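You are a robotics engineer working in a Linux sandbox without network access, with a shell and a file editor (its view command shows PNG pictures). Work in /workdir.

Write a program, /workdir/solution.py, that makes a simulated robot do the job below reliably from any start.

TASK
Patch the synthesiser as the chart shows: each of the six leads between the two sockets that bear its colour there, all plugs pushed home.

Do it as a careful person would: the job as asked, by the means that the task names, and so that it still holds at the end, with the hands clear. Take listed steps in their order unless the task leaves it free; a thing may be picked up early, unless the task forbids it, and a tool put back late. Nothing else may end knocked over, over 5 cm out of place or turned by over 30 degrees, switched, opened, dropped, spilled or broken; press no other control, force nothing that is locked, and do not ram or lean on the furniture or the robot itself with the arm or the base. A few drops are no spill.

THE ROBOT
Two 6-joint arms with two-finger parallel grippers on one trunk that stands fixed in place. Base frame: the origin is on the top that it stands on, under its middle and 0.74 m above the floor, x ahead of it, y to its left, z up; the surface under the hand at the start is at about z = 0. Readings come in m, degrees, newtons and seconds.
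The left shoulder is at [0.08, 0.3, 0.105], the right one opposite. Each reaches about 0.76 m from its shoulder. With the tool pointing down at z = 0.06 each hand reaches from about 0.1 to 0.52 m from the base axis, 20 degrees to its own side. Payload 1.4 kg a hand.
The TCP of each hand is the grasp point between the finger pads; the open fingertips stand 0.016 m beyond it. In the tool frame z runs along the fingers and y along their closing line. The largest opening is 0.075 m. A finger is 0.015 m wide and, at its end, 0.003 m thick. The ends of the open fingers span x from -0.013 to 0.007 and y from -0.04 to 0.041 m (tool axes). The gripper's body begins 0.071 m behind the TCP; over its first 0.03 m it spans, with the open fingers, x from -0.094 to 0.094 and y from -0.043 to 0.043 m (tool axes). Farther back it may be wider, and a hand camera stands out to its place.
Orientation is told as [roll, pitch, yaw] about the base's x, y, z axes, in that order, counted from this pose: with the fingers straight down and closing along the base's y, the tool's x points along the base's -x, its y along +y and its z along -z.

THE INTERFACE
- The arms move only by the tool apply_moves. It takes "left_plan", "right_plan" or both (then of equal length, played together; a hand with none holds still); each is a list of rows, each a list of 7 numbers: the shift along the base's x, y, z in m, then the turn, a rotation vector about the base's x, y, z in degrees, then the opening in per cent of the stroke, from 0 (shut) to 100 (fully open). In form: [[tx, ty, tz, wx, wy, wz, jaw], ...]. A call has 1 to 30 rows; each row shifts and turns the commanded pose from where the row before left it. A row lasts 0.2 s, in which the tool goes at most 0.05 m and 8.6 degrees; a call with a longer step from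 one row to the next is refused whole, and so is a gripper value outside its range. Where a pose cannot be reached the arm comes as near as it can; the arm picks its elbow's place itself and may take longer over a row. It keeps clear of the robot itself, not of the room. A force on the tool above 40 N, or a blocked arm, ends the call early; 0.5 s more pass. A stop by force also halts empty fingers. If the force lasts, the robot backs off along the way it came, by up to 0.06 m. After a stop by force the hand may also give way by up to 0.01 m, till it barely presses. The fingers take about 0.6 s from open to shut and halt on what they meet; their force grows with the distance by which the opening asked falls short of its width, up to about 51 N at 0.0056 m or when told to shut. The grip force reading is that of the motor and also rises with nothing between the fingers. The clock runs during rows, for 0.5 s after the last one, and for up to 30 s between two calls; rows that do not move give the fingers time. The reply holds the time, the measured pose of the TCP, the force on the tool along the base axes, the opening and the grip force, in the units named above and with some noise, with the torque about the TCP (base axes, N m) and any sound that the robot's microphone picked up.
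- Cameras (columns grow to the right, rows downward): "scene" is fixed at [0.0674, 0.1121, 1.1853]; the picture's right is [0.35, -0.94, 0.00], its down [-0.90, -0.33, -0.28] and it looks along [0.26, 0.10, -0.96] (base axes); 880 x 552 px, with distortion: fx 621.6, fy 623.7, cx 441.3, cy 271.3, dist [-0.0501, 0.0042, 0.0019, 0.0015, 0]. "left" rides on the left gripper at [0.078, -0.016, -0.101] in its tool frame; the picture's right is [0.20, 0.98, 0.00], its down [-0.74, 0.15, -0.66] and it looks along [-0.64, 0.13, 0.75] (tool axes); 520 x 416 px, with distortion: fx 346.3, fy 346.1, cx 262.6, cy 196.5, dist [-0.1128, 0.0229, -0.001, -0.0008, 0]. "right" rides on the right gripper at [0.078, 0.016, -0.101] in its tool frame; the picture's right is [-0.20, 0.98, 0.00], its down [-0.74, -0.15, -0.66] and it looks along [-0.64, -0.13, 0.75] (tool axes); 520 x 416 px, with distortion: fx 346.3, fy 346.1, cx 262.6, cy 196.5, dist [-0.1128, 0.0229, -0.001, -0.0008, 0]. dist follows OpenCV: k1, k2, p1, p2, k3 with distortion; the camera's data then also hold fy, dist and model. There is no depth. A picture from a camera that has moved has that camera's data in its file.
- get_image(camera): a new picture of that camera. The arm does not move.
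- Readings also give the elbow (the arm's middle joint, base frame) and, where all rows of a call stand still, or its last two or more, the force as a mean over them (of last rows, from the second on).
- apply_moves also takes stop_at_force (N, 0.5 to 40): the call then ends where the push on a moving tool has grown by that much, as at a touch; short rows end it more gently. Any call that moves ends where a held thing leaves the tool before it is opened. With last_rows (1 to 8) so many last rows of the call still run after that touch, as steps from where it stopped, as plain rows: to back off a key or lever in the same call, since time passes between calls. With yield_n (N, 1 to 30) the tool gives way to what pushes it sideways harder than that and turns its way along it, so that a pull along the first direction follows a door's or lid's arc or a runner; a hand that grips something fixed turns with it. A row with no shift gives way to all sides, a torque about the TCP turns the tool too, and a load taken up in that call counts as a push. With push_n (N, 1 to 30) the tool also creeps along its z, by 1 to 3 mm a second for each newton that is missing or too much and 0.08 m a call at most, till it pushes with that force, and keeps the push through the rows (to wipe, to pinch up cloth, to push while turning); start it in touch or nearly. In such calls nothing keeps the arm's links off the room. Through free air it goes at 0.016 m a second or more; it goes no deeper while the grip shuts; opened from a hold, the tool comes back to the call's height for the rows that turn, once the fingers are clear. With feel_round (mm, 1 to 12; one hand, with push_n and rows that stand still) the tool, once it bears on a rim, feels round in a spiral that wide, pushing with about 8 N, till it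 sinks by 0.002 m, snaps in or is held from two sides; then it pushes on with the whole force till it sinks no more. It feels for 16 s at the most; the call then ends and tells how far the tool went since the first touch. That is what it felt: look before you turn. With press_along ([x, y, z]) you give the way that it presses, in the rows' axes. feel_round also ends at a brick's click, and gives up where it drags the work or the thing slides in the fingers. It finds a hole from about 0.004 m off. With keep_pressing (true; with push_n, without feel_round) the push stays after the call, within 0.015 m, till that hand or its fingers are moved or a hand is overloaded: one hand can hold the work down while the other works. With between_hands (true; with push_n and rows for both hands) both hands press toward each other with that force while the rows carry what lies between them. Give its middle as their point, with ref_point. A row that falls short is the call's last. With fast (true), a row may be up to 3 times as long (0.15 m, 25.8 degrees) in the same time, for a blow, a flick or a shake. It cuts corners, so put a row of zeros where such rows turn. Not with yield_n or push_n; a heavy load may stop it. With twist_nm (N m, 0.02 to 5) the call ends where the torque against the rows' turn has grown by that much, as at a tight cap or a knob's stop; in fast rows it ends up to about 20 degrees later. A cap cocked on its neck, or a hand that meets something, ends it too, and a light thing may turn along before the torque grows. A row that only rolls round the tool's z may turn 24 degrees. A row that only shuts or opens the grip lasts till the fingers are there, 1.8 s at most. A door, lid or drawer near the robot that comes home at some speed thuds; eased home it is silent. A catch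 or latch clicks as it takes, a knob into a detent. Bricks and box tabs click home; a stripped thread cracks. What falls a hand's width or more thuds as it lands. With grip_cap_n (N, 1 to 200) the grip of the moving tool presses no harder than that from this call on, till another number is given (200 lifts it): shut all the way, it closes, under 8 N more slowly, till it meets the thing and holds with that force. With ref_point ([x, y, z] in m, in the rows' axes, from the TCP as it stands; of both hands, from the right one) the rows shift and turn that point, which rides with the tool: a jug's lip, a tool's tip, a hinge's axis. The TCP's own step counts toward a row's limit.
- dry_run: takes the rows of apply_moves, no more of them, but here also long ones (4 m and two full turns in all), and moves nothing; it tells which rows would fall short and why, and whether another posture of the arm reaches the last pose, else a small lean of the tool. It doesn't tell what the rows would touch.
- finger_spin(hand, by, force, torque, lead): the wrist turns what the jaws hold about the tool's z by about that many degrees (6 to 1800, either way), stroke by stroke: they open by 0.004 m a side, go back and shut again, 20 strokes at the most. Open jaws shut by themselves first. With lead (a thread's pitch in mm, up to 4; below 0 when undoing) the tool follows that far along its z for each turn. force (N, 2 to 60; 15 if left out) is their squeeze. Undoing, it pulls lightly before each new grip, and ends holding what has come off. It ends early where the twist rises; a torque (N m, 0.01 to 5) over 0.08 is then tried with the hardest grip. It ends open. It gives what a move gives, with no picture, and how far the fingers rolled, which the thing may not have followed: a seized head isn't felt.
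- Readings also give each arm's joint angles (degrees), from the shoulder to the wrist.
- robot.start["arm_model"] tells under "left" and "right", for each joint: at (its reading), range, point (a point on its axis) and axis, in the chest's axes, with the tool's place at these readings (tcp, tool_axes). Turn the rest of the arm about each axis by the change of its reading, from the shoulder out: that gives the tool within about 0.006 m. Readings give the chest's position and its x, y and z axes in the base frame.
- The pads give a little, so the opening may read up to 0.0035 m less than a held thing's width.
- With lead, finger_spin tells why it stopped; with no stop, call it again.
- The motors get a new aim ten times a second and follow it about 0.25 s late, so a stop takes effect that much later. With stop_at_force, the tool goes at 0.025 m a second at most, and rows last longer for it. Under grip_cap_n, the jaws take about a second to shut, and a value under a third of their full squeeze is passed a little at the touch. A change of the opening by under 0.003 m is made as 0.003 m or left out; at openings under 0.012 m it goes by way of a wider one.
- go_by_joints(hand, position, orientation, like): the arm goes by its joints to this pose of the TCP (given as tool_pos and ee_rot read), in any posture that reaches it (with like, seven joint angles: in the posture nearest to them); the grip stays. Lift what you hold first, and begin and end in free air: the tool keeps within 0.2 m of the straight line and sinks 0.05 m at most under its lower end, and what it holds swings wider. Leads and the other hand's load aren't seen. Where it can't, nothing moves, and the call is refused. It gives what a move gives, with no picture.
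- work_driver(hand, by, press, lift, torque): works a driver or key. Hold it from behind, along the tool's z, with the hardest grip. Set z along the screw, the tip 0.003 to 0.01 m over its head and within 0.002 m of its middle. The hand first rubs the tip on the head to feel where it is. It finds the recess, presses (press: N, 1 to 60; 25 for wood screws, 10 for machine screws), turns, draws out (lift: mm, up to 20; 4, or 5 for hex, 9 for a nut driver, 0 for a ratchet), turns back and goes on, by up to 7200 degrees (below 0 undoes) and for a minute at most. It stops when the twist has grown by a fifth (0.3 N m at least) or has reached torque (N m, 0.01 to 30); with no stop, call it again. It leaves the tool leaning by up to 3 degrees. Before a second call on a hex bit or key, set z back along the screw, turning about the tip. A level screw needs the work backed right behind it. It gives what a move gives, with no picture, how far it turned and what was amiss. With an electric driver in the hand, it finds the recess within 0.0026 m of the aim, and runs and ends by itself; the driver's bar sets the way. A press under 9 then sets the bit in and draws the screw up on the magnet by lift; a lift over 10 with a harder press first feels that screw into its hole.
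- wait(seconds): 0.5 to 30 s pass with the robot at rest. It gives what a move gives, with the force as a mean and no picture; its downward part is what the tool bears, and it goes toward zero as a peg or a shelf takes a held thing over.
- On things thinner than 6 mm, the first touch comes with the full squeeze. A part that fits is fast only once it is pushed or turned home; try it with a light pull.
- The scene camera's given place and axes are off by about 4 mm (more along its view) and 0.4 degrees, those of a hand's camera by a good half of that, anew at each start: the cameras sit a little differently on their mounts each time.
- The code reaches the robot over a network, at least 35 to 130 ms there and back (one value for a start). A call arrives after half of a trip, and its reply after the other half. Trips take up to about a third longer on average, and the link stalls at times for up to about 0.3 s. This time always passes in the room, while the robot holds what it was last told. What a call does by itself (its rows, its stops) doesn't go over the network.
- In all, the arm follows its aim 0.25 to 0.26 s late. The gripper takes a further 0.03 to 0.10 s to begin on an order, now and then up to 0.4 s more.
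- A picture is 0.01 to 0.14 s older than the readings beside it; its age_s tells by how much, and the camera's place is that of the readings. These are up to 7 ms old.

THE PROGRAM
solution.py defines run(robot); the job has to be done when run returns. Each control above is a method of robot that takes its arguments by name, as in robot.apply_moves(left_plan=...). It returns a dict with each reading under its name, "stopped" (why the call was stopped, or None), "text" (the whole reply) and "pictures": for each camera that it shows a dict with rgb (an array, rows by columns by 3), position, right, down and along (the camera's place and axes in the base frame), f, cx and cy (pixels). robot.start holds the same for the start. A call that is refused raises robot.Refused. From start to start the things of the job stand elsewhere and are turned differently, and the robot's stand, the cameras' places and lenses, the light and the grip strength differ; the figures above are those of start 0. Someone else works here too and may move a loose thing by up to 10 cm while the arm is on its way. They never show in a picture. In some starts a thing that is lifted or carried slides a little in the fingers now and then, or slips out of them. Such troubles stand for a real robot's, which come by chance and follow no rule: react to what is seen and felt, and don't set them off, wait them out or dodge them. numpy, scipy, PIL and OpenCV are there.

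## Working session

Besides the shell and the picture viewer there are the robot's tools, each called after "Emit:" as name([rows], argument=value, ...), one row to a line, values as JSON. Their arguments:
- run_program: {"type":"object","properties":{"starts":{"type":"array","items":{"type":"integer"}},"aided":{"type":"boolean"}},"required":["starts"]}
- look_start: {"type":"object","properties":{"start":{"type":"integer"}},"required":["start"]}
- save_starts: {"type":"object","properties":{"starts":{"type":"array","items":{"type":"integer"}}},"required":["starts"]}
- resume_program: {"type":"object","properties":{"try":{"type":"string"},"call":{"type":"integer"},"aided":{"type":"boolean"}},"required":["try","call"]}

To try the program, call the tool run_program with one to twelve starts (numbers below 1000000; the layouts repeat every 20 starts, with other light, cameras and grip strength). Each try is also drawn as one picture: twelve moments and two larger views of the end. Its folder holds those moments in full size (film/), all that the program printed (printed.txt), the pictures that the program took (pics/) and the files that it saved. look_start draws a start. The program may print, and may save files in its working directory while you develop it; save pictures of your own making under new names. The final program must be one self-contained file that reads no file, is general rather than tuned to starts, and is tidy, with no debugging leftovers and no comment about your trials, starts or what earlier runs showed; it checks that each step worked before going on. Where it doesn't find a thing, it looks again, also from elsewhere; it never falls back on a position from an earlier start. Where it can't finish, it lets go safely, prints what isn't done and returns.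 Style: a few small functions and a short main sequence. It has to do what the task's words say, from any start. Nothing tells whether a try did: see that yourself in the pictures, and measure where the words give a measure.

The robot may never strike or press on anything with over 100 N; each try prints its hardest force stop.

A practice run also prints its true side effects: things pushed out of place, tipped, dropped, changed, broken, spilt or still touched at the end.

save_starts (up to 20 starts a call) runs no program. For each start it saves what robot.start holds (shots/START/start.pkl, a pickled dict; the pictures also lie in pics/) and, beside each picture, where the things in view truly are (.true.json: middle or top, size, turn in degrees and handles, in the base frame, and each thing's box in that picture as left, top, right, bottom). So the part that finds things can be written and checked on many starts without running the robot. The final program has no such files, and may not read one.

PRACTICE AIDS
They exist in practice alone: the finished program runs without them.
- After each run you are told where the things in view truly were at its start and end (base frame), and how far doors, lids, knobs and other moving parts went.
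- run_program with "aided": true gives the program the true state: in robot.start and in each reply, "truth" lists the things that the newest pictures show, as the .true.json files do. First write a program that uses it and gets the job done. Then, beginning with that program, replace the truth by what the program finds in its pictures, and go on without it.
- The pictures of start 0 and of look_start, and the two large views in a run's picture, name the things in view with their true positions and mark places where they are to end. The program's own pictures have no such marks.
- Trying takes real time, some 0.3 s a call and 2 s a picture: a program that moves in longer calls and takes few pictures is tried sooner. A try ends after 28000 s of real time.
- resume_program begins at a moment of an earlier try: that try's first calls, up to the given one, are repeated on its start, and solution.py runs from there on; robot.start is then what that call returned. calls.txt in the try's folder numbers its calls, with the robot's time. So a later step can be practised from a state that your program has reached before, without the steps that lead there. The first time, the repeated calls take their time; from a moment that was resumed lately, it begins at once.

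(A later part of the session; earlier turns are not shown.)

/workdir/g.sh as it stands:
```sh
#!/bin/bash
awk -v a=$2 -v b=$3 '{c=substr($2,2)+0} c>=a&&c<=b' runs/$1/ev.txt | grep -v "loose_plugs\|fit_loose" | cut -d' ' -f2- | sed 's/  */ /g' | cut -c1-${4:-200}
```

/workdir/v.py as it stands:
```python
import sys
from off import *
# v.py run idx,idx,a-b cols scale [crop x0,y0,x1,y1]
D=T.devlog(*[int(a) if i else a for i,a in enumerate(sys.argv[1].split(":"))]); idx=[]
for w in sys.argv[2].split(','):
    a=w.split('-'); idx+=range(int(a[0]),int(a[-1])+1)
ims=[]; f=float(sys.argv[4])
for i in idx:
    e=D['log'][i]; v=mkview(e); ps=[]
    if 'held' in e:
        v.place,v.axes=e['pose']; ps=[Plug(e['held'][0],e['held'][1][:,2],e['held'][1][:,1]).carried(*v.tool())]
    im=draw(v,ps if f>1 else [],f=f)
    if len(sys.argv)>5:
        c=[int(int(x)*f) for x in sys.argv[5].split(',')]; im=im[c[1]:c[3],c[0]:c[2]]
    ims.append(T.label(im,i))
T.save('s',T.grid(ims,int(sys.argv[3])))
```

Emit:
run_program(starts=[240,242,247,249,250,252,254,259,256,257,248,255], aided=true)

```text
start 240: the program ran to its end; ended at 1614 s after 766 calls; force stops 0; side effects: none; picture: runs/062_start240/film.png
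truly, at the start (base frame, m): red lead middle [0.528, -0.11, 0.003]; red plug middle [0.421, -0.092, 0.006], turned 90.0 degrees; red plug middle [0.421, -0.128, 0.006], turned 90.0 degrees; yellow lead middle [0.336, 0.595, 0.012]; yellow plug middle [0.229, 0.611, 0.015], turned 91.0 degrees; yellow plug middle [0.229, 0.576, 0.015], turned 91.0 degrees; blue lead middle [0.601, -0.23, 0.004]; blue plug middle [0.509, -0.174, 0.006], turned 70.0 degrees; blue plug middle [0.494, -0.208, 0.006], turned 68.0 degrees; green lead middle [0.337, 0.525, 0.012]; green plug middle [0.23, 0.541, 0.015], turned 91.0 degrees; green plug middle [0.23, 0.506, 0.015], turned 91.0 degrees; purple lead middle [0.631, -0.237, 0.005]; purple plug middle [0.525, -0.266, 0.007], turned 118.0 degrees; purple plug middle [0.545, -0.306, 0.006], turned 121.0 degrees; orange lead middle [0.343, 0.065, 0.012]
truly, at the end (base frame, m): red lead middle [0.445, 0.391, 0.082]; red plug middle [0.383, 0.4, 0.072], turned -162.0 degrees; red plug middle [0.383, 0.354, 0.072], turned -177.0 degrees; yellow lead middle [0.422, 0.351, 0.095]; yellow plug middle [0.347, 0.4, 0.072], turned 107.0 degrees; yellow plug middle [0.385, 0.262, 0.072], turned -96.0 degrees; blue lead middle [0.411, 0.308, 0.099]; blue plug middle [0.385, 0.217, 0.072], turned 172.0 degrees; blue plug middle [0.347, 0.354, 0.072], turned -177.0 degrees; green lead middle [0.395, 0.275, 0.094]; green plug middle [0.312, 0.307, 0.072], turned 90.0 degrees; green plug middle [0.349, 0.215, 0.072], turned -114.0 degrees; purple lead middle [0.407, 0.223, 0.118]; purple plug middle [0.349, 0.261, 0.072], turned -7.0 degrees; purple plug middle [0.35, 0.17, 0.072], turned 65.0 degrees; orange lead middle [0.387, 0.234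, 0.115]
truly, parts that move: patch volume knob turns from 0 (shut) to 270 (open) degrees: 215 at the start, 215 to 215 on the way, 215 at the end; patch tone knob turns from 0 (shut) to 270 (open) degrees: 184 at the start, 184 to 184 on the way, 184 at the end; patch decay knob turns from 0 (shut) to 270 (open) degrees: 153 at the start, 153 to 153 on the way, 153 at the end; patch rate knob turns from 0 (shut) to 270 (open) degrees: 122 at the start, 122 to 122 on the way, 122 at the end; patch tempo knob turns from 0 (shut) to 270 (open) degrees: 60 at the start, 60 to 60 on the way, 60 at the end; patch tune knob turns from 0 (shut) to 270 (open) degrees: 91 at the start, 91 to 91 on the way, 91 at the end
plugged 12 views 184 calls 766 real 2490

start 242: the program ran to its end; ended at 1594 s after 826 calls; force stops 0; side effects: none; picture: runs/062_start242/film.png
truly, at the start (base frame, m): red lead middle [0.479, -0.105, 0.004]; red plug middle [0.369, -0.1, 0.006], turned 94.0 degrees; red plug middle [0.377, -0.128, 0.006], turned 93.0 degrees; yellow lead middle [0.343, 0.596, 0.012]; yellow plug middle [0.235, 0.612, 0.015], turned 91.0 degrees; yellow plug middle [0.236, 0.577, 0.015], turned 91.0 degrees; blue lead middle [0.498, -0.151, 0.004]; blue plug middle [0.395, -0.162, 0.006], turned 111.0 degrees; blue plug middle [0.396, -0.198, 0.006], turned 106.0 degrees; green lead middle [0.344, 0.527, 0.012]; green plug middle [0.237, 0.542, 0.015], turned 91.0 degrees; green plug middle [0.238, 0.507, 0.015], turned 91.0 degrees; purple lead middle [0.525, -0.236, 0.003]; purple plug middle [0.424, -0.274, 0.006], turned 120.0 degrees; purple plug middle [0.441, -0.304, 0.006], turned 120.0 degrees; orange plug middle [0.247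, 0.047, 0.015], turned 91.0 degrees
truly, at the end (base frame, m): red lead middle [0.456, 0.394, 0.108]; red plug middle [0.393, 0.356, 0.072], turned 9.0 degrees; red plug middle [0.392, 0.402, 0.072], turned -169.0 degrees; yellow lead middle [0.351, 0.339, 0.112]; yellow plug middle [0.356, 0.402, 0.072], turned 112.0 degrees; yellow plug middle [0.395, 0.264, 0.072], turned -2.0 degrees; blue lead middle [0.422, 0.302, 0.089]; blue plug middle [0.357, 0.356, 0.072], turned 97.0 degrees; blue plug middle [0.396, 0.218, 0.072], turned -99.0 degrees; green lead middle [0.404, 0.266, 0.101]; green plug middle [0.36, 0.218, 0.072], turned 78.0 degrees; green plug middle [0.322, 0.309, 0.072], turned 88.0 degrees; purple lead middle [0.422, 0.223, 0.101]; purple plug middle [0.359, 0.264, 0.072], turned 173.0 degrees; purple plug middle [0.361, 0.172, 0.072], turned 157.0 degrees; orange lead middle [0.376, 0.187, 0.084]
plugged 12 views 208 calls 826 real 2704

start 247: the program ran to its end; ended at 1699 s after 848 calls; force stops 0; side effects: none; picture: runs/062_start247/film.png
truly, at the start (base frame, m): red lead middle [0.498, -0.306, 0.003]; red plug middle [0.391, -0.286, 0.006], turned 89.0 degrees; red plug middle [0.39, -0.321, 0.006], turned 89.0 degrees; yellow lead middle [0.337, 0.403, 0.012]; yellow plug middle [0.229, 0.418, 0.015], turned 91.0 degrees; yellow plug middle [0.23, 0.383, 0.015], turned 91.0 degrees; blue lead middle [0.629, -0.351, 0.003]; blue plug middle [0.521, -0.363, 0.006], turned 106.0 degrees; blue plug middle [0.531, -0.397, 0.006], turned 106.0 degrees; green lead middle [0.338, 0.333, 0.012]; green plug middle [0.23, 0.348, 0.015], turned 91.0 degrees; green plug middle [0.231, 0.313, 0.015], turned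 91.0 degrees; purple lead middle [0.549, -0.429, 0.003]; purple plug middle [0.447, -0.465, 0.006], turned 119.0 degrees; purple plug middle [0.463, -0.495, 0.006], turned 118.0 degrees; orange lead middle [0.346, -0.127, 0.012]
truly, at the end (base frame, m): red lead middle [0.448, 0.179, 0.073]; red plug middle [0.386, 0.161, 0.072], turned -55.0 degrees; red plug middle [0.386, 0.207, 0.072], turned 162.0 degrees; yellow lead middle [0.392, 0.143, 0.09]; yellow plug middle [0.35, 0.206, 0.072], turned 79.0 degrees; yellow plug middle [0.388, 0.069, 0.072], turned 57.0 degrees; blue lead middle [0.419, 0.105, 0.106]; blue plug middle [0.35, 0.16, 0.072], turned 57.0 degrees; blue plug middle [0.389, 0.023, 0.072], turned 132.0 degrees; green lead middle [0.38, 0.055, 0.114]; green plug middle [0.315, 0.114, 0.072], turned 51.0 degrees; green plug middle [0.352, 0.022, 0.072], turned -122.0 degrees; purple lead middle [0.413, 0.03, 0.116]; purple plug middle [0.352, 0.068, 0.072], turned -24.0 degrees; purple plug middle [0.353, -0.023, 0.072], turned 146.0 degrees; orange lead middle [0.386, -0.041, 0.085]
plugged 12 views 206 calls 848 real 3044

start 249: the program ran to its end; ended at 1648 s after 823 calls; force stops 0; side effects: none; picture: runs/062_start249/film.png
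truly, at the start (base frame, m): red lead middle [0.552, -0.125, 0.003]; red plug middle [0.444, -0.135, 0.006], turned 88.0 degrees; yellow lead middle [0.295, 0.601, 0.012]; yellow plug middle [0.188, 0.616, 0.015], turned 91.0 degrees; yellow plug middle [0.188, 0.581, 0.015], turned 91.0 degrees; blue lead middle [0.447, -0.152, 0.005]; blue plug middle [0.348, -0.111, 0.006], turned 75.0 degrees; blue plug middle [0.34, -0.145, 0.006], turned 75.0 degrees; green lead middle [0.297, 0.531, 0.012]; green plug middle [0.189, 0.546, 0.015], turned 91.0 degrees; green plug middle [0.19, 0.511, 0.015], turned 91.0 degrees; purple lead middle [0.448, -0.187, 0.003]; purple plug middle [0.344, -0.22, 0.006], turned 117.0 degrees; purple plug middle [0.36, -0.251, 0.006], turned 117.0 degrees; orange plug middle [0.199, 0.052, 0.015], turned 91.0 degrees; patch rate knob middle [0.39, 0.316, 0.068], turned to 122.0 degrees (shut 0.0, open 270.0)
truly, at the end (base frame, m): red lead middle [0.399, 0.393, 0.074]; red plug middle [0.344, 0.407, 0.072], turned -167.0 degrees; red plug middle [0.345, 0.361, 0.072], turned -85.0 degrees; yellow lead middle [0.381, 0.366, 0.09]; yellow plug middle [0.308, 0.406, 0.072], turned 112.0 degrees; yellow plug middle [0.347, 0.269, 0.072], turned -100.0 degrees; blue lead middle [0.362, 0.307, 0.083]; blue plug middle [0.348, 0.223, 0.072], turned -105.0 degrees; blue plug middle [0.309, 0.36, 0.072], turned -172.0 degrees; green lead middle [0.351, 0.258, 0.094]; green plug middle [0.312, 0.222, 0.072], turned 77.0 degrees; green plug middle [0.274, 0.313, 0.072], turned 89.0 degrees; purple lead middle [0.37, 0.223, 0.118]; purple plug middle [0.311, 0.268, 0.072], turned -98.0 degrees; purple plug middle [0.313, 0.176, 0.072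], turned 153.0 degrees; orange lead middle [0.351, 0.238, 0.116]
truly, parts that move: patch rate knob turns from 0 (shut) to 270 (open) degrees: 122 at the start, 122 to 122 on the way, 122 at the end; patch tone knob turns from 0 (shut) to 270 (open) degrees: 184 at the start, 184 to 184 on the way, 184 at the end; patch tune knob turns from 0 (shut) to 270 (open) degrees: 91 at the start, 91 to 91 on the way, 91 at the end; patch tempo knob turns from 0 (shut) to 270 (open) degrees: 60 at the start, 60 to 60 on the way, 60 at the end; patch volume knob turns from 0 (shut) to 270 (open) degrees: 215 at the start, 215 to 215 on the way, 215 at the end; patch decay knob turns from 0 (shut) to 270 (open) degrees: 153 at the start, 153 to 153 on the way, 153 at the end
[1282s v152] Lead between sockets (5, 0) and (4, 2): the plug does not lie as it seemed to.
plugged 12 views 199 calls 823 real 3009

start 250: the program ran to its end; ended at 1712 s after 902 calls; force stops 0; side effects: none; picture: runs/062_start250/film.png
truly, at the start (base frame, m): red lead middle [0.558, -0.152, 0.003]; red plug middle [0.449, -0.148, 0.006], turned 97.0 degrees; red plug middle [0.454, -0.183, 0.006], turned 97.0 degrees; yellow lead middle [0.325, 0.549, 0.012]; yellow plug middle [0.218, 0.563, 0.015], turned 92.0 degrees; yellow plug middle [0.219, 0.528, 0.015], turned 92.0 degrees; blue lead middle [0.487, -0.213, 0.003]; blue plug middle [0.38, -0.188, 0.006], turned 92.0 degrees; blue plug middle [0.381, -0.223, 0.006], turned 92.0 degrees; green lead middle [0.328, 0.479, 0.012]; green plug middle [0.22, 0.493, 0.015], turned 92.0 degrees; green plug middle [0.221, 0.458, 0.015], turned 92.0 degrees; purple lead middle [0.495, -0.307, 0.003]; purple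 plug middle [0.387, -0.315, 0.006], turned 104.0 degrees; purple plug middle [0.395, -0.349, 0.006], turned 104.0 degrees; orange plug middle [0.236, 0.033, 0.015], turned 92.0 degrees
truly, at the end (base frame, m): red lead middle [0.433, 0.332, 0.073]; red plug middle [0.376, 0.355, 0.072], turned -174.0 degrees; red plug middle [0.378, 0.31, 0.072], turned 179.0 degrees; yellow lead middle [0.417, 0.295, 0.086]; yellow plug middle [0.34, 0.354, 0.072], turned 96.0 degrees; yellow plug middle [0.381, 0.218, 0.072], turned -10.0 degrees; blue lead middle [0.405, 0.261, 0.097]; blue plug middle [0.342, 0.308, 0.072], turned -5.0 degrees; blue plug middle [0.382, 0.172, 0.072], turned 164.0 degrees; green lead middle [0.386, 0.209, 0.111]; green plug middle [0.346, 0.17, 0.072], turned 74.0 degrees; green plug middle [0.308, 0.261, 0.072], turned 76.0 degrees; purple lead middle [0.4, 0.167, 0.125]; purple plug middle [0.345, 0.216, 0.072], turned 163.0 degrees; purple plug middle [0.348, 0.124, 0.072], turned 164.0 degrees; orange lead middle [0.381, 0.111, 0.083]
[1560s v223] Lead between sockets (5, 1) and (3, 1): the pin did not go into the socket.
plugged 12 views 241 calls 902 real 3136

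start 252: the program ran to its end; ended at 1509 s after 766 calls; force stops 0; side effects: none; picture: runs/062_start252/film.png
truly, at the start (base frame, m): red lead middle [0.5, -0.248, 0.003]; red plug middle [0.392, -0.239, 0.006], turned 94.0 degrees; red plug middle [0.394, -0.274, 0.006], turned 94.0 degrees; yellow lead middle [0.309, 0.446, 0.012]; blue lead middle [0.54, -0.328, 0.003]; blue plug middle [0.431, -0.306, 0.006], turned 88.0 degrees; blue plug middle [0.435, -0.345, 0.007], turned 87.0 degrees; green lead middle [0.309, 0.376, 0.012]; green plug middle [0.201, 0.393, 0.015], turned 90.0 degrees; purple lead middle [0.431, -0.343, 0.003]; purple plug middle [0.322, -0.348, 0.006], turned 101.0 degrees; purple plug middle [0.33, -0.383, 0.006], turned 101.0 degrees; orange plug middle [0.202, -0.067, 0.015], turned 90.0 degrees; patch tempo knob middle [0.398, 0.251, 0.068], turned to 60.0 degrees (shut 0.0, open 270.0); patch tune knob middle [0.398, 0.205, 0.068], turned to 91.0 degrees (shut 0.0, open 270.0); patch rate knob middle [0.398, 0.159, 0.068], turned to 122.0 degrees (shut 0.0, open 270.0)
truly, at the end (base frame, m): red lead middle [0.418, 0.226, 0.098]; red plug middle [0.353, 0.205, 0.072], turned -12.0 degrees; red plug middle [0.353, 0.25, 0.072], turned 164.0 degrees; yellow lead middle [0.382, 0.198, 0.104]; yellow plug middle [0.317, 0.251, 0.072], turned 78.0 degrees; yellow plug middle [0.353, 0.113, 0.072], turned 151.0 degrees; blue lead middle [0.385, 0.15, 0.101]; blue plug middle [0.317, 0.205, 0.072], turned -24.0 degrees; blue plug middle [0.353, 0.067, 0.072], turned 135.0 degrees; green lead middle [0.341, 0.091, 0.091]; green plug middle [0.281, 0.158, 0.072], turned 53.0 degrees; green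 plug middle [0.317, 0.067, 0.072], turned -117.0 degrees; purple lead middle [0.3, 0.058, 0.078]; purple plug middle [0.317, 0.113, 0.072], turned -81.0 degrees; purple plug middle [0.317, 0.021, 0.072], turned -37.0 degrees; orange lead middle [0.362, 0.068, 0.139]
truly, parts that move: patch tempo knob turns from 0 (shut) to 270 (open) degrees: 60 at the start, 60 to 60 on the way, 60 at the end; patch tune knob turns from 0 (shut) to 270 (open) degrees: 91 at the start, 91 to 91 on the way, 91 at the end; patch rate knob turns from 0 (shut) to 270 (open) degrees: 122 at the start, 122 to 122 on the way, 122 at the end; patch decay knob turns from 0 (shut) to 270 (open) degrees: 153 at the start, 153 to 153 on the way, 153 at the end; patch tone knob turns from 0 (shut) to 270 (open) degrees: 184 at the start, 184 to 184 on the way, 184 at the end; patch volume knob turns from 0 (shut) to 270 (open) degrees: 215 at the start, 215 to 215 on the way, 215 at the end
plugged 12 views 195 calls 766 real 2492

start 254: the program ran to its end; ended at 1434 s after 733 calls; force stops 0; side effects: none; picture: runs/062_start254/film.png
truly, at the start (base frame, m): red lead middle [0.489, -0.21, 0.003]; red plug middle [0.382, -0.192, 0.006], turned 90.0 degrees; red plug middle [0.382, -0.227, 0.006], turned 90.0 degrees; yellow lead middle [0.323, 0.496, 0.012]; yellow plug middle [0.215, 0.513, 0.015], turned 91.0 degrees; yellow plug middle [0.216, 0.478, 0.015], turned 91.0 degrees; blue lead middle [0.514, -0.277, 0.003]; blue plug middle [0.407, -0.259, 0.006], turned 89.0 degrees; blue plug middle [0.407, -0.294, 0.006], turned 89.0 degrees; green lead middle [0.324, 0.426, 0.012]; green plug middle [0.216, 0.443, 0.015], turned 91.0 degrees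; green plug middle [0.217, 0.408, 0.015], turned 91.0 degrees; purple lead middle [0.526, -0.358, 0.003]; purple plug middle [0.418, -0.351, 0.006], turned 96.0 degrees; purple plug middle [0.422, -0.386, 0.006], turned 96.0 degrees; orange lead middle [0.329, -0.034, 0.012]
truly, at the end (base frame, m): red lead middle [0.43, 0.282, 0.08]; red plug middle [0.369, 0.301, 0.072], turned 178.0 degrees; red plug middle [0.37, 0.255, 0.072], turned 170.0 degrees; yellow lead middle [0.391, 0.229, 0.097]; yellow plug middle [0.333, 0.301, 0.072], turned 85.0 degrees; yellow plug middle [0.371, 0.163, 0.072], turned -115.0 degrees; blue lead middle [0.404, 0.202, 0.104]; blue plug middle [0.371, 0.117, 0.072], turned 157.0 degrees; blue plug middle [0.334, 0.255, 0.072], turned 165.0 degrees; green lead middle [0.376, 0.164, 0.112]; green plug middle [0.335, 0.117, 0.072], turned 72.0 degrees; green plug middle [0.298, 0.208, 0.072], turned 65.0 degrees; purple lead middle [0.316, 0.104, 0.077]; purple plug middle [0.336, 0.071, 0.072], turned 154.0 degrees; purple plug middle [0.335, 0.163, 0.072], turned -29.0 degrees; orange lead middle [0.373, 0.134, 0.123]
plugged 12 views 184 calls 733 real 2361

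start 259: the program ran to its end; ended at 1707 s after 849 calls; force stops 0; side effects: none; picture: runs/062_start259/film.png
truly, at the start (base frame, m): red lead middle [0.539, -0.264, 0.003]; red plug middle [0.433, -0.242, 0.006], turned 88.0 degrees; red plug middle [0.431, -0.277, 0.006], turned 88.0 degrees; yellow lead middle [0.322, 0.444, 0.012]; yellow plug middle [0.214, 0.46, 0.015], turned 91.0 degrees; yellow plug middle [0.215, 0.425, 0.015], turned 91.0 degrees; blue lead middle [0.636, -0.316, 0.003]; blue plug middle [0.528, -0.306, 0.006], turned 94.0 degrees; blue plug middle [0.531, -0.341, 0.006], turned 94.0 degrees; green lead middle [0.323, 0.374, 0.012]; green plug middle [0.215, 0.39, 0.015], turned 91.0 degrees; green plug middle [0.216, 0.355, 0.015], turned 91.0 degrees; purple lead middle [0.483, -0.408, 0.003]; purple plug middle [0.377, -0.383, 0.006], turned 86.0 degrees; purple plug middle [0.375, -0.418, 0.006], turned 86.0 degrees; orange lead middle [0.33, -0.086, 0.012]
truly, at the end (base frame, m): red lead middle [0.431, 0.221, 0.084]; red plug middle [0.369, 0.248, 0.072], turned 167.0 degrees; red plug middle [0.37, 0.202, 0.072], turned 164.0 degrees; yellow lead middle [0.391, 0.168, 0.099]; yellow plug middle [0.333, 0.248, 0.072], turned 73.0 degrees; yellow plug middle [0.372, 0.11, 0.072], turned 145.0 degrees; blue lead middle [0.401, 0.145, 0.104]; blue plug middle [0.334, 0.202, 0.072], turned 153.0 degrees; blue plug middle [0.372, 0.065, 0.072], turned 133.0 degrees; green lead middle [0.374, 0.106, 0.111]; green plug middle [0.299, 0.155, 0.072], turned 57.0 degrees; green plug middle [0.336, 0.064, 0.072], turned -113.0 degrees; purple lead middle [0.324, 0.045, 0.079]; purple plug middle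 [0.337, 0.018, 0.072], turned 148.0 degrees; purple plug middle [0.336, 0.11, 0.072], turned -20.0 degrees; orange lead middle [0.353, 0.033, 0.081]
truly, parts that move: patch volume knob turns from 0 (shut) to 270 (open) degrees: 215 at the start, 215 to 215 on the way, 215 at the end; patch tone knob turns from 0 (shut) to 270 (open) degrees: 184 at the start, 184 to 184 on the way, 184 at the end; patch decay knob turns from 0 (shut) to 270 (open) degrees: 153 at the start, 153 to 153 on the way, 153 at the end; patch tempo knob turns from 0 (shut) to 270 (open) degrees: 60 at the start, 60 to 60 on the way, 60 at the end; patch tune knob turns from 0 (shut) to 270 (open) degrees: 91 at the start, 91 to 91 on the way, 91 at the end; patch rate knob turns from 0 (shut) to 270 (open) degrees: 122 at the start, 122 to 122.7 on the way, 122.6 at the end
[1238s v153] Lead between sockets (5, 0) and (4, 2): the right hand did not get hold of the plug.
plugged 12 views 204 calls 849 real 3068

start 256: the program ran to its end; ended at 1970 s after 1050 calls; force stops 0; side effects: none; picture: runs/062_start256/film.png
truly, at the start (base frame, m): red lead middle [0.545, -0.299, 0.003]; red plug middle [0.436, -0.293, 0.006], turned 96.0 degrees; red plug middle [0.44, -0.327, 0.006], turned 96.0 degrees; yellow lead middle [0.36, 0.4, 0.012]; yellow plug middle [0.253, 0.417, 0.015], turned 90.0 degrees; yellow plug middle [0.253, 0.383, 0.015], turned 90.0 degrees; blue lead middle [0.644, -0.352, 0.003]; blue plug middle [0.536, -0.371, 0.006], turned 110.0 degrees; blue plug middle [0.549, -0.404, 0.006], turned 108.0 degrees; green lead middle [0.36, 0.33, 0.012]; green plug middle [0.253, 0.347, 0.015], turned 90.0 degrees; green plug middle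 [0.253, 0.313, 0.015], turned 90.0 degrees; purple lead middle [0.523, -0.403, 0.003]; purple plug middle [0.417, -0.381, 0.006], turned 87.0 degrees; purple plug middle [0.415, -0.416, 0.006], turned 87.0 degrees; orange lead middle [0.36, -0.13, 0.012]
truly, at the end (base frame, m): red lead middle [0.47, 0.175, 0.089]; red plug middle [0.406, 0.203, 0.072], turned 163.0 degrees; red plug middle [0.406, 0.157, 0.072], turned 157.0 degrees; yellow lead middle [0.44, 0.135, 0.107]; yellow plug middle [0.37, 0.203, 0.072], turned 60.0 degrees; yellow plug middle [0.406, 0.065, 0.072], turned 98.0 degrees; blue lead middle [0.44, 0.102, 0.115]; blue plug middle [0.406, 0.019, 0.072], turned 138.0 degrees; blue plug middle [0.37, 0.157, 0.073], turned 149.0 degrees; green lead middle [0.408, 0.067, 0.115]; green plug middle [0.37, 0.019, 0.073], turned 61.0 degrees; green plug middle [0.334, 0.111, 0.072], turned 52.0 degrees; purple lead middle [0.38, -0.016, 0.093]; purple plug middle [0.37, -0.027, 0.072], turned 27.0 degrees; purple plug middle [0.37, 0.065, 0.072], turned 67.0 degrees; orange lead middle [0.398, -0.016, 0.082]
[1417s v178] Lead between sockets (5, 0) and (4, 2): the right hand did not get hold of the plug.
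plugged 12 views 241 calls 1050 real 3979

start 257: the program ran to its end; ended at 1676 s after 829 calls; force stops 0; side effects: none; picture: runs/062_start257/film.png
truly, at the start (base frame, m): red lead middle [0.58, -0.238, 0.003]; red plug middle [0.48, -0.195, 0.006], turned 78.0 degrees; red plug middle [0.472, -0.232, 0.006], turned 75.0 degrees; yellow lead middle [0.334, 0.499, 0.012]; blue lead middle [0.61, -0.266, 0.005]; blue plug middle [0.5, -0.267, 0.006], turned 99.0 degrees; blue plug middle [0.51, -0.3, 0.006], turned 97.0 degrees; green lead middle [0.336, 0.429, 0.012]; green plug middle [0.229, 0.409, 0.015], turned 91.0 degrees; purple lead middle [0.621, -0.323, 0.004]; purple plug middle [0.523, -0.365, 0.006], turned 123.0 degrees; purple plug middle [0.538, -0.397, 0.006], turned 124.0 degrees; orange plug middle [0.238, -0.016, 0.015], turned 91.0 degrees; orange plug middle [0.239, -0.051, 0.015], turned 91.0 degrees; patch tempo knob middle [0.427, 0.306, 0.068], turned to 60.0 degrees (shut 0.0, open 270.0); patch tune knob middle [0.428, 0.26, 0.068], turned to 91.0 degrees (shut 0.0, open 270.0)
truly, at the end (base frame, m): red lead middle [0.442, 0.29, 0.087]; red plug middle [0.384, 0.258, 0.072], turned -5.0 degrees; red plug middle [0.383, 0.304, 0.072], turned 176.0 degrees; yellow lead middle [0.425, 0.258, 0.087]; yellow plug middle [0.347, 0.303, 0.072], turned 84.0 degrees; yellow plug middle [0.386, 0.167, 0.072], turned -20.0 degrees; blue lead middle [0.414, 0.208, 0.096]; blue plug middle [0.387, 0.121, 0.072], turned 159.0 degrees; blue plug middle [0.348, 0.257, 0.073], turned 162.0 degrees; green lead middle [0.398, 0.166, 0.094]; green plug middle [0.313, 0.211, 0.072], turned 66.0 degrees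; green plug middle [0.351, 0.12, 0.072], turned -124.0 degrees; purple lead middle [0.414, 0.119, 0.101]; purple plug middle [0.35, 0.165, 0.072], turned 64.0 degrees; purple plug middle [0.352, 0.074, 0.072], turned 68.0 degrees; orange lead middle [0.361, 0.086, 0.08]
truly, parts that move: patch tempo knob turns from 0 (shut) to 270 (open) degrees: 60 at the start, 60 to 60 on the way, 60 at the end; patch tune knob turns from 0 (shut) to 270 (open) degrees: 91 at the start, 91 to 91 on the way, 91 at the end; patch rate knob turns from 0 (shut) to 270 (open) degrees: 122 at the start, 122 to 122 on the way, 122 at the end; patch decay knob turns from 0 (shut) to 270 (open) degrees: 153 at the start, 153 to 153 on the way, 153 at the end; patch tone knob turns from 0 (shut) to 270 (open) degrees: 184 at the start, 184 to 184 on the way, 184 at the end; patch volume knob turns from 0 (shut) to 270 (open) degrees: 215 at the start, 215 to 215 on the way, 215 at the end
[1410s v176] Lead between sockets (3, 1) and (5, 1): the left hand cannot reach [ 0.466 -0.202  0.035].
plugged 12 views 208 calls 829 real 2967

start 248: the program ran to its end; ended at 1543 s after 771 calls; force stops 0; side effects: none; picture: runs/062_start248/film.png
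truly, at the start (base frame, m): red lead middle [0.55, -0.231, 0.004]; red plug middle [0.442, -0.244, 0.006], turned 105.0 degrees; red plug middle [0.453, -0.278, 0.007], turned 107.0 degrees; yellow lead middle [0.31, 0.45, 0.012]; yellow plug middle [0.203, 0.433, 0.015], turned 90.0 degrees; blue lead middle [0.45, -0.272, 0.003]; blue plug middle [0.342, -0.272, 0.006], turned 98.0 degrees; blue plug middle [0.347, -0.306, 0.006], turned 99.0 degrees; green lead middle [0.31, 0.38, 0.012]; green plug middle [0.203, 0.397, 0.015], turned 90.0 degrees; green plug middle [0.203, 0.363, 0.015], turned 90.0 degrees; purple lead middle [0.6, -0.446, 0.003]; purple plug middle [0.512, -0.382, 0.006], turned 64.0 degrees; purple plug middle [0.496, -0.414, 0.006], turned 63.0 degrees; orange lead middle [0.31, -0.08, 0.012]; orange plug middle [0.203, -0.063, 0.015], turned 90.0 degrees
truly, at the end (base frame, m): red lead middle [0.41, 0.235, 0.073]; red plug middle [0.355, 0.254, 0.072], turned 169.0 degrees; red plug middle [0.354, 0.208, 0.072], turned 162.0 degrees; yellow lead middle [0.388, 0.18, 0.096]; yellow plug middle [0.319, 0.254, 0.072], turned 75.0 degrees; yellow plug middle [0.355, 0.116, 0.072], turned 149.0 degrees; blue lead middle [0.349, 0.146, 0.105]; blue plug middle [0.319, 0.208, 0.072], turned -114.0 degrees; blue plug middle [0.355, 0.07, 0.072], turned -51.0 degrees; green lead middle [0.355, 0.106, 0.112]; green plug middle [0.283, 0.162, 0.072], turned 57.0 degrees; green plug middle [0.319, 0.07, 0.072], turned -117.0 degrees; purple lead middle [0.38, 0.071, 0.118]; purple plug middle [0.318, 0.116, 0.072], turned 159.0 degrees; purple plug middle [0.319, 0.024, 0.072], turned 118.0 degrees; orange lead middle [0.328, 0.005, 0.079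]
plugged 12 views 189 calls 771 real 2555

start 255: the program ran to its end; ended at 1686 s after 878 calls; force stops 0; side effects: none; picture: runs/062_start255/film.png
truly, at the start (base frame, m): red lead middle [0.569, -0.237, 0.003]; red plug middle [0.472, -0.193, 0.006], turned 81.0 degrees; red plug middle [0.459, -0.229, 0.006], turned 75.0 degrees; yellow lead middle [0.36, 0.5, 0.012]; yellow plug middle [0.253, 0.517, 0.015], turned 90.0 degrees; yellow plug middle [0.253, 0.483, 0.015], turned 90.0 degrees; blue lead middle [0.605, -0.276, 0.017]; blue plug middle [0.499, -0.294, 0.007], turned -172.0 degrees; blue plug middle [0.508, -0.317, 0.006], turned -170.0 degrees; green lead middle [0.36, 0.43, 0.012]; green plug middle [0.253, 0.447, 0.015], turned 90.0 degrees; green plug middle [0.253, 0.413, 0.015], turned 90.0 degrees; purple lead middle [0.519, -0.347, 0.003]; purple plug middle [0.41, -0.344, 0.006], turned 98.0 degrees; purple plug middle [0.415, -0.378, 0.006], turned 98.0 degrees; orange plug middle [0.253, -0.013, 0.015], turned 90.0 degrees
truly, at the end (base frame, m): red lead middle [0.462, 0.285, 0.115]; red plug middle [0.405, 0.258, 0.072], turned -95.0 degrees; red plug middle [0.405, 0.304, 0.072], turned -177.0 degrees; yellow lead middle [0.442, 0.245, 0.11]; yellow plug middle [0.369, 0.304, 0.072], turned 89.0 degrees; yellow plug middle [0.406, 0.166, 0.072], turned 158.0 degrees; blue lead middle [0.431, 0.206, 0.108]; blue plug middle [0.369, 0.258, 0.072], turned 75.0 degrees; blue plug middle [0.405, 0.121, 0.072], turned -119.0 degrees; green lead middle [0.419, 0.171, 0.106]; green plug middle [0.333, 0.212, 0.072], turned 69.0 degrees; green plug middle [0.369, 0.12, 0.072], turned -123.0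 degrees; purple lead middle [0.373, 0.093, 0.099]; purple plug middle [0.369, 0.074, 0.072], turned -113.0 degrees; purple plug middle [0.369, 0.166, 0.072], turned -115.0 degrees; orange lead middle [0.412, 0.068, 0.086]
truly, parts that move: patch volume knob turns from 0 (shut) to 270 (open) degrees: 215 at the start, 215 to 215 on the way, 215 at the end; patch tone knob turns from 0 (shut) to 270 (open) degrees: 184 at the start, 184 to 184 on the way, 184 at the end; patch decay knob turns from 0 (shut) to 270 (open) degrees: 153 at the start, 153 to 153 on the way, 153 at the end; patch tempo knob turns from 0 (shut) to 270 (open) degrees: 60 at the start, 60 to 60 on the way, 60 at the end; patch tune knob turns from 0 (shut) to 270 (open) degrees: 91 at the start, 91 to 91 on the way, 91 at the end
plugged 12 views 217 calls 878 real 3187
```

```bash
cd /workdir && mkdir -p old10 && cp p1_arm.py p2_see.py p3_plan.py p4_job.py dev.py old10/ && cat e30.py | head -20; python3 e30.py 061 | cut -c1-200; python3 e30.py 062 | cut -c1-200; python3 sum.py 062 | cut -c1-330 | awk 'length($0)>170 || /##/ || /PRINT|Lead/' | head -60; grep -c "passes NO" runs/062*/ev.txt | tr '\n' ' '
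```

```text
import sys,glob,re,pickle
from off import *
for d in sorted(glob.glob(f'runs/{sys.argv[1]}*')):
    D=pickle.load(open(d+'/log.pkl','rb')); s=mksynth(D); print('##',d)
    H={}
    for i,e in enumerate(D['log']):
        for so,c in e['plugged'].items():
            tr=[t for t in e['truth'] or [] if t['name']==cname(c)+' plug' and distance(t['centre'][:2],s.socket(so)[:2])<0.015]
            if tr:
                z=(round(tr[0]['centre'][2]*1000,1),tr[0].get('tilt'))
                h=H.setdefault((cname(c),so),[])
                if not h or abs(h[-1][1][0]-z[0])>0.25: h.append((i,z))
    for k,h in H.items(): print('  ',k,' '.join(f'v{i}:{z[0]}/{z[1]}' for i,z in h))
## runs/061_start208
   ('red', (0, 0)) v25:72.0/1
   ('red', (1, 0)) v39:72.0/1
   ('yellow', (0, 1)) v53:72.0/1
   ('yellow', (3, 0)) v66:72.0/1
   ('blue', (4, 0)) v79:72.0/1
   ('blue', (1, 1)) v103:73.0/1
   ('green', (2, 2)) v117:72.0/0
   ('green', (4, 1)) v131:72.0/1
   ('orange', (5, 0)) v149:72.0/1
   ('orange', (4, 2)) v172:72.0/0
   ('purple', (5, 1)) v190:72.0/1
   ('purple', (3, 1)) v208:72.0/1
## runs/061_start216
   ('red', (0, 0)) v25:72.0/1
   ('red', (1, 0)) v42:72.0/0
   ('yellow', (0, 1)) v55:72.0/1
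   ('yellow', (3, 0)) v72:72.0/1
   ('blue', (4, 0)) v90:72.0/1
   ('blue', (1, 1)) v107:72.0/0
   ('green', (2, 2)) v126:72.0/1
   ('green', (4, 1)) v145:72.0/0
   ('orange', (5, 0)) v239:72.0/0
   ('purple', (5, 1)) v268:72.0/1
   ('purple', (3, 1)) v281:72.0/1
## runs/061_start221
   ('red', (0, 0)) v27:72.0/1
   ('red', (1, 0)) v39:72.0/1
   ('yellow', (0, 1)) v56:72.0/1
   ('yellow', (3, 0)) v69:72.0/1
   ('blue', (4, 0)) v84:72.0/0
   ('blue', (1, 1)) v96:72.0/1
   ('green', (2, 2)) v110:72.0/1
   ('green', (4, 1)) v124:72.0/1
   ('orange', (5, 0)) v138:72.0/1
   ('orange', (4, 2)) v151:72.0/1
   ('purple', (5, 1)) v162:72.0/1
   ('purple', (3, 1)) v176:72.0/1
## runs/061_start223
   ('red', (0, 0)) v28:72.0/1
   ('red', (1, 0)) v40:72.0/1
   ('yellow', (0, 1)) v56:72.0/1
   ('yellow', (3, 0)) v73:72.0/1 v80:73.0/1 v96:72.0/0 v97:73.0/0 v142:72.0/0 v143:73.0/0 v191:72.0/1
   ('blue', (4, 0)) v84:72.0/1
   ('blue', (1, 1)) v101:72.0/1
   ('green', (2, 2)) v115:72.0/0
   ('green', (4, 1)) v130:73.0/1
   ('purple', (5, 1)) v176:75.0/2 v177:72.0/0
   ('purple', (3, 1)) v191:72.0/1
## runs/061_start224
   ('red', (0, 0)) v27:72.0/0
   ('red', (1, 0)) v40:72.0/1
   ('yellow', (0, 1)) v54:72.0/1
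   ('yellow', (3, 0)) v70:72.0/1
   ('blue', (4, 0)) v82:72.0/1
   ('blue', (1, 1)) v95:72.0/1
   ('green', (2, 2)) v109:72.0/1
   ('green', (4, 1)) v125:72.0/1
   ('purple', (5, 1)) v167:72.0/1
   ('purple', (3, 1)) v181:72.0/1
## runs/061_start225
   ('red', (0, 0)) v38:72.0/1
   ('red', (1, 0)) v56:72.0/1
   ('yellow', (0, 1)) v74:72.0/1
   ('yellow', (3, 0)) v88:72.0/1
   ('blue', (4, 0)) v103:72.0/1
   ('blue', (1, 1)) v120:72.0/1
   ('green', (2, 2)) v136:72.0/1
   ('green', (4, 1)) v155:72.0/1
   ('purple', (5, 1)) v197:72.0/1
   ('purple', (3, 1)) v216:72.0/1
## runs/061_start226
   ('red', (0, 0)) v33:72.0/1
   ('red', (1, 0)) v47:72.0/0
   ('yellow', (0, 1)) v61:72.0/0
   ('yellow', (3, 0)) v75:72.0/1
   ('blue', (4, 0)) v86:72.0/1
   ('blue', (1, 1)) v100:72.0/1
   ('green', (2, 2)) v114:72.0/1
   ('green', (4, 1)) v128:72.0/0
   ('purple', (5, 1)) v170:72.0/1
   ('purple', (3, 1)) v188:72.0/1
## runs/061_start231
   ('red', (0, 0)) v27:72.0/1
   ('red', (1, 0)) v39:72.0/1
   ('yellow', (0, 1)) v59:72.0/0
   ('yellow', (3, 0)) v72:72.0/1
   ('blue', (4, 0)) v84:72.0/0
   ('blue', (1, 1)) v100:72.0/1
   ('green', (2, 2)) v112:72.0/0
   ('green', (4, 1)) v129:72.0/1
   ('orange', (5, 0)) v143:72.0/1
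   ('orange', (4, 2)) v157:72.0/1
   ('purple', (5, 1)) v174:72.0/1
   ('purple', (3, 1)) v188:72.0/1
## runs/061_start233
   ('red', (0, 0)) v29:72.0/1
   ('red', (1, 0)) v41:72.0/1
   ('yellow', (0, 1)) v53:72.0/1
   ('yellow', (3, 0)) v99:72.0/0
   ('blue', (4, 0)) v113:72.0/0
   ('blue', (1, 1)) v127:72.0/0
   ('green', (2, 2)) v139:72.0/0
   ('green', (4, 1)) v151:72.0/1
   ('purple', (5, 1)) v201:72.0/0
   ('purple', (3, 1)) v215:72.0/1
## runs/061_start235
   ('red', (0, 0)) v26:72.0/1
   ('red', (1, 0)) v42:72.0/1
   ('yellow', (0, 1)) v54:72.0/1
   ('yellow', (3, 0)) v134:72.0/1
   ('blue', (4, 0)) v150:72.0/1
   ('blue', (1, 1)) v166:72.0/0
   ('green', (2, 2)) v180:72.0/1
   ('green', (4, 1)) v204:72.0/1
   ('orange', (5, 0)) v221:72.0/1
   ('orange', (4, 2)) v231:72.0/1
   ('purple', (5, 1)) v242:72.0/1
   ('purple', (3, 1)) v254:73.0/0 v255:72.0/1
## runs/061_start237
   ('red', (0, 0)) v29:72.0/0
   ('red', (1, 0)) v46:72.0/1
   ('yellow', (0, 1)) v60:72.0/1
   ('yellow', (3, 0)) v74:72.0/1
   ('blue', (4, 0)) v86:72.0/1
   ('blue', (1, 1)) v101:72.0/0
   ('green', (2, 2)) v113:72.0/0
   ('green', (4, 1)) v137:72.0/1
   ('orange', (5, 0)) v149:72.0/1
   ('orange', (4, 2)) v163:72.0/1
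   ('purple', (5, 1)) v187:72.0/1
   ('purple', (3, 1)) v200:72.0/1
## runs/061_start238
   ('red', (0, 0)) v28:72.0/1
   ('red', (1, 0)) v42:72.0/0
   ('yellow', (0, 1)) v54:72.0/1
   ('yellow', (3, 0)) v72:72.0/1
   ('blue', (4, 0)) v83:72.0/1
   ('blue', (1, 1)) v96:72.0/1
   ('green', (2, 2)) v109:72.0/1
   ('green', (4, 1)) v122:72.0/1
   ('orange', (5, 0)) v136:72.0/1
   ('orange', (4, 2)) v159:72.0/1
   ('purple', (5, 1)) v165:72.0/1
   ('purple', (3, 1)) v177:72.0/1
## runs/062_start240
   ('red', (0, 0)) v32:72.0/1
   ('red', (1, 0)) v44:72.0/0
   ('yellow', (0, 1)) v57:72.0/1
   ('yellow', (3, 0)) v71:72.0/1
   ('blue', (4, 0)) v84:72.0/1
   ('blue', (1, 1)) v96:72.0/1
   ('green', (2, 2)) v109:72.0/1
   ('green', (4, 1)) v123:72.0/1
   ('orange', (5, 0)) v143:72.0/1
   ('orange', (4, 2)) v150:72.0/1
   ('purple', (5, 1)) v167:72.0/1
   ('purple', (3, 1)) v181:72.0/0
## runs/062_start242
   ('red', (0, 0)) v31:72.0/1
   ('red', (1, 0)) v43:72.0/1
   ('yellow', (0, 1)) v55:72.0/1
   ('yellow', (3, 0)) v72:72.0/1
   ('blue', (4, 0)) v94:72.0/1
   ('blue', (1, 1)) v108:72.0/1
   ('green', (2, 2)) v121:75.0/2 v122:72.0/1
   ('green', (4, 1)) v136:72.0/1
   ('orange', (5, 0)) v177:72.0/0
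   ('purple', (5, 1)) v187:72.0/1
   ('purple', (3, 1)) v204:72.0/0
## runs/062_start247
   ('red', (0, 0)) v27:72.0/1
   ('red', (1, 0)) v50:72.0/1
   ('yellow', (0, 1)) v62:72.0/1
   ('yellow', (3, 0)) v77:72.0/1
   ('blue', (4, 0)) v91:72.0/0
   ('blue', (1, 1)) v106:72.0/0
   ('green', (2, 2)) v120:72.0/0
   ('green', (4, 1)) v137:72.0/1
   ('purple', (5, 1)) v188:72.0/1
   ('purple', (3, 1)) v204:72.0/1
## runs/062_start248
   ('red', (0, 0)) v33:72.0/0
   ('red', (1, 0)) v49:72.0/0
   ('yellow', (0, 1)) v61:72.0/0
   ('yellow', (3, 0)) v79:72.0/1
   ('blue', (4, 0)) v89:72.0/1
   ('blue', (1, 1)) v105:72.0/1
   ('green', (2, 2)) v118:72.0/1
   ('green', (4, 1)) v132:72.0/1
   ('orange', (5, 0)) v146:72.0/1
   ('purple', (5, 1)) v172:72.0/0
   ('purple', (3, 1)) v185:72.0/1
## runs/062_start249
   ('red', (0, 0)) v31:72.0/1
   ('red', (1, 0)) v49:72.0/1
   ('blue', (4, 0)) v60:72.0/1
   ('blue', (1, 1)) v72:72.0/1
   ('yellow', (0, 1)) v90:72.0/1
   ('yellow', (3, 0)) v107:72.0/1
   ('green', (2, 2)) v122:72.0/1
   ('green', (4, 1)) v134:72.0/1
   ('orange', (5, 0)) v158:72.0/1
   ('orange', (4, 2)) v171:72.0/1
   ('purple', (5, 1)) v183:72.0/0
   ('purple', (3, 1)) v195:72.0/1
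## runs/062_start250
   ('red', (0, 0)) v28:72.0/0
   ('red', (1, 0)) v45:72.0/1
   ('yellow', (0, 1)) v60:72.0/1
   ('yellow', (3, 0)) v76:72.0/1
   ('blue', (4, 0)) v88:72.0/0
   ('blue', (1, 1)) v102:72.0/0
   ('green', (2, 2)) v115:72.0/1
   ('green', (4, 1)) v129:72.0/1
   ('orange', (5, 0)) v142:72.0/1
   ('orange', (4, 2)) v161:72.0/0
   ('purple', (5, 1)) v166:72.0/1
   ('purple', (3, 1)) v237:72.0/0
## runs/062_start252
   ('red', (0, 0)) v27:72.0/1
   ('red', (1, 0)) v41:72.0/0
   ('yellow', (0, 1)) v57:72.0/1
   ('yellow', (3, 0)) v71:72.0/1
   ('blue', (4, 0)) v85:72.0/1
   ('blue', (1, 1)) v101:72.0/0
   ('green', (2, 2)) v115:72.0/1
   ('green', (4, 1)) v128:72.0/1
   ('orange', (5, 0)) v152:72.0/1
   ('orange', (4, 2)) v159:72.0/1
   ('purple', (5, 1)) v176:72.0/1
   ('purple', (3, 1)) v190:72.0/1
## runs/062_start254
   ('red', (0, 0)) v27:72.0/1
   ('red', (1, 0)) v40:72.0/1
   ('yellow', (0, 1)) v53:72.0/1
   ('yellow', (3, 0)) v71:72.0/1
   ('blue', (4, 0)) v83:72.0/1
   ('blue', (1, 1)) v96:72.0/1
   ('green', (2, 2)) v114:72.0/0
   ('green', (4, 1)) v127:72.0/1
   ('purple', (5, 1)) v167:72.0/1
   ('purple', (3, 1)) v180:72.0/1
## runs/062_start255
   ('red', (0, 0)) v25:72.0/1
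   ('red', (1, 0)) v37:72.0/1
   ('yellow', (0, 1)) v54:72.0/1
   ('yellow', (3, 0)) v78:72.0/1
   ('blue', (4, 0)) v93:72.0/1
   ('blue', (1, 1)) v119:72.0/1
   ('green', (2, 2)) v132:72.0/1
   ('green', (4, 1)) v146:72.0/1
   ('orange', (5, 0)) v159:72.0/1
   ('orange', (4, 2)) v173:72.0/2
   ('purple', (5, 1)) v199:72.0/1
   ('purple', (3, 1)) v214:72.0/1
## runs/062_start256
   ('red', (0, 0)) v25:72.0/1
   ('red', (1, 0)) v37:72.0/1
   ('yellow', (0, 1)) v49:72.0/1
   ('yellow', (3, 0)) v68:72.0/1
   ('blue', (4, 0)) v89:72.0/0
   ('blue', (1, 1)) v103:73.0/1 v117:72.0/0 v118:73.0/0 v213:72.0/1 v214:73.0/1
   ('green', (2, 2)) v121:72.0/0
   ('green', (4, 1)) v134:73.0/1
   ('purple', (5, 1)) v223:72.0/0
   ('purple', (3, 1)) v238:72.0/1
## runs/062_start257
   ('red', (0, 0)) v25:72.0/0
   ('red', (1, 0)) v39:72.0/1
   ('yellow', (0, 1)) v51:72.0/1
   ('yellow', (3, 0)) v66:72.0/1
   ('blue', (4, 0)) v84:72.0/1
   ('blue', (1, 1)) v101:73.0/1 v113:72.0/0 v114:73.0/0 v157:72.0/0 v159:73.0/0 v163:72.0/0 v164:73.0/0 v167:72.0/0 v168:73.0/0 v201:72.0/0 v202:73.0/0
   ('green', (2, 2)) v116:72.0/1
   ('green', (4, 1)) v130:72.0/1
   ('orange', (5, 0)) v144:72.0/0
   ('orange', (4, 2)) v171:72.0/1
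   ('purple', (5, 1)) v190:72.0/1
   ('purple', (3, 1)) v205:72.0/1
## runs/062_start259
   ('red', (0, 0)) v27:72.0/0
   ('red', (1, 0)) v43:72.0/1
   ('yellow', (0, 1)) v57:72.0/1
   ('yellow', (3, 0)) v70:72.0/1
   ('blue', (4, 0)) v83:72.0/1
   ('blue', (1, 1)) v97:72.0/0
   ('green', (2, 2)) v112:72.0/1
   ('green', (4, 1)) v128:72.0/1
   ('orange', (5, 0)) v145:72.0/0
   ('orange', (4, 2)) v172:72.0/1
   ('purple', (5, 1)) v183:72.0/0
   ('purple', (3, 1)) v197:72.0/1
## 062_start240
## 062_start242
## 062_start247
## 062_start248
## 062_start249
## 062_start250
c677 purple: v169[347 -83 22] h-102 d6 Ra114 M141 v171lH(1,-1,-10)t4m.96.....-3.11.3|(3.6,9.8)...-0.2|(4.5,-1.6)...-0.4|(-2.6,0.6)..-2.8-0.3|(2.5,11.9)....0.1|(1.4,1.8)....-0.3|(-0.6,-2.1)....-0.5|(-0.2,0.2)...-0.6|(-3.1,0.7)....-0.2|(11.2,-3.6)....-0.1|(1.1,4.2)....-0.3|(-1.8,-3.2) 
## 062_start252
c624 purple: v164[413 -188 15] h-71 d1 v165rL(-4,-1,-8)t9m.49 v166rL(-1,0,-2)t2m.48 v168rL(-1,-1,-4)t6m.47 v169rL(-1,0,-2)t2m.42 Ra114 M216....-3.3 push4 s-0.3 g1.0 => (51) 1335/2211
## 062_start254
## 062_start255
## 062_start256
c588 orange: v137[257 -115 18] h-179 d-2 La100 M229 IN_PLACE NO SEEK True [367.9 90.1 61]. CROSSED (5, 0)...b1.4|b..b.1.6|bbbbb0.2|b.b..2.1|(4.8,-1.2)....-7.8 push18 push7! g2.0 => (50) 1350/2649
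c819 purple: v196[383 -141 15] h-152 d12 v196lL(10,9,-10)t38m.42 v197lL(-7,5,14)t24m.79 lw146 La-65l24 M277 rw024 v201lH(8,-1,-6)t0m.96. CROSSED (5, 1)....0.1|(-1.3,0.6)....-5.9 push37! pull12-1.5|(-0.0,14.8)....0.2|(-2.6,1.5)....-5.5 push4 push7! g1.5 => (51) 1820/3718
## 062_start257
## 062_start259
runs/062_start240/ev.txt:3 runs/062_start242/ev.txt:2 runs/062_start247/ev.txt:2 runs/062_start248/ev.txt:1 runs/062_start249/ev.txt:0 runs/062_start250/ev.txt:1 runs/062_start252/ev.txt:2 runs/062_start254/ev.txt:2 runs/062_start255/ev.txt:1 runs/062_start256/ev.txt:2 runs/062_start257/ev.txt:2 runs/062_start259/ev.txt:1 
```

```bash
cd /workdir && ./g.sh 062_start250 700 760 110 | grep -v "^$" | head -24; python3 v.py 062_start250 173,177,182,186,205,222,232,236 4 0.6
```

```text
c700 v172 grip left w0.0111
c705 v173 held_plug T4/z109 purple [3.5 0.1 1.7] tip(3, 1)[-3.4 -1.2 24.8] sw0
c707 v174 held_plug T4/z94 purple [ 3.2 -0.3 1.5] tip(3, 1)[-4.5 -0.8 9.5] sw0
c709 v175 held_plug T4/z92 purple [ 3.2 -0.3 1.5] tip(3, 1)[-0.7 -0.2 7.6] sw-0
c711 v176 held_plug T4/z88 purple [ 3.2 -0.3 1.5] tip(3, 1)[-0.8 1. 3.3] sw-1
c713 v177 held_plug T4/z87 purple [ 3.2 -0.3 1.5] tip(3, 1)[-1.2 1.2 2.7] sw-1
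c715 v177 rock 14 2.8: -3.1/8 False
c719 v177 rock 14 10.3: 1.3/5 1.1/15 False
c720 v178 held_plug T3/z85 purple [2.2 0. 3.3] tip(3, 1)[ 3.6 9.8 -0. ] sw-2 PANEL
c723 v179 held_plug T5/z91 purple [2.3 0. 3.4] tip(3, 1)[-2.8 0.7 5.4] sw-0
c725 v180 held_plug T5/z90 purple [2.3 0. 3.4] tip(3, 1)[-2.9 0.7 4.5] sw-0
c727 v181 held_plug T5/z89 purple [2.2 0. 3.4] tip(3, 1)[-1.2 0.1 3.3] sw0
c728 v181 rock 14 3.3: -0.2/12 False
c729 v182 held_plug T4/z86 purple [2.1 0.1 3.6] tip(3, 1)[ 4.5 -1.6 0. ] sw0 PANEL
c732 v183 held_plug T5/z95 purple [2.2 0. 3.7] tip(3, 1)[-4.4 0.8 9.5] sw0
c734 v184 held_plug T4/z95 purple [2.1 0.1 3.6] tip(3, 1)[-2.1 0.2 8.9] sw0
c736 v185 held_plug T4/z88 purple [2.1 0.1 3.6] tip(3, 1)[-2.6 0.5 2.4] sw0
c737 v185 rock 14 2.3: -0.4/10 False
c738 v186 held_plug T3/z86 purple [2. 0.1 3.5] tip(3, 1)[-2.6 0.6 -0. ] sw-0 PANEL
c741 v187 held_plug T5/z97 purple [2.2 0. 3.6] tip(3, 1)[-2. 0.2 11.5] sw0
c743 v188 held_plug T5/z93 purple [2.1 0.1 3.6] tip(3, 1)[ 0.8 -0.8 6.8] sw0
c744 v188 rock 14 6.7: -2.8/5 False
c748 v188 rock 14 9.1: -0.3/5 -0.5/16 False
c749 v189 held_plug T3/z85 purple [2.2 0.1 3.4] tip(3, 1)[ 2.5 11.9 0. ] sw-3 PANEL
```

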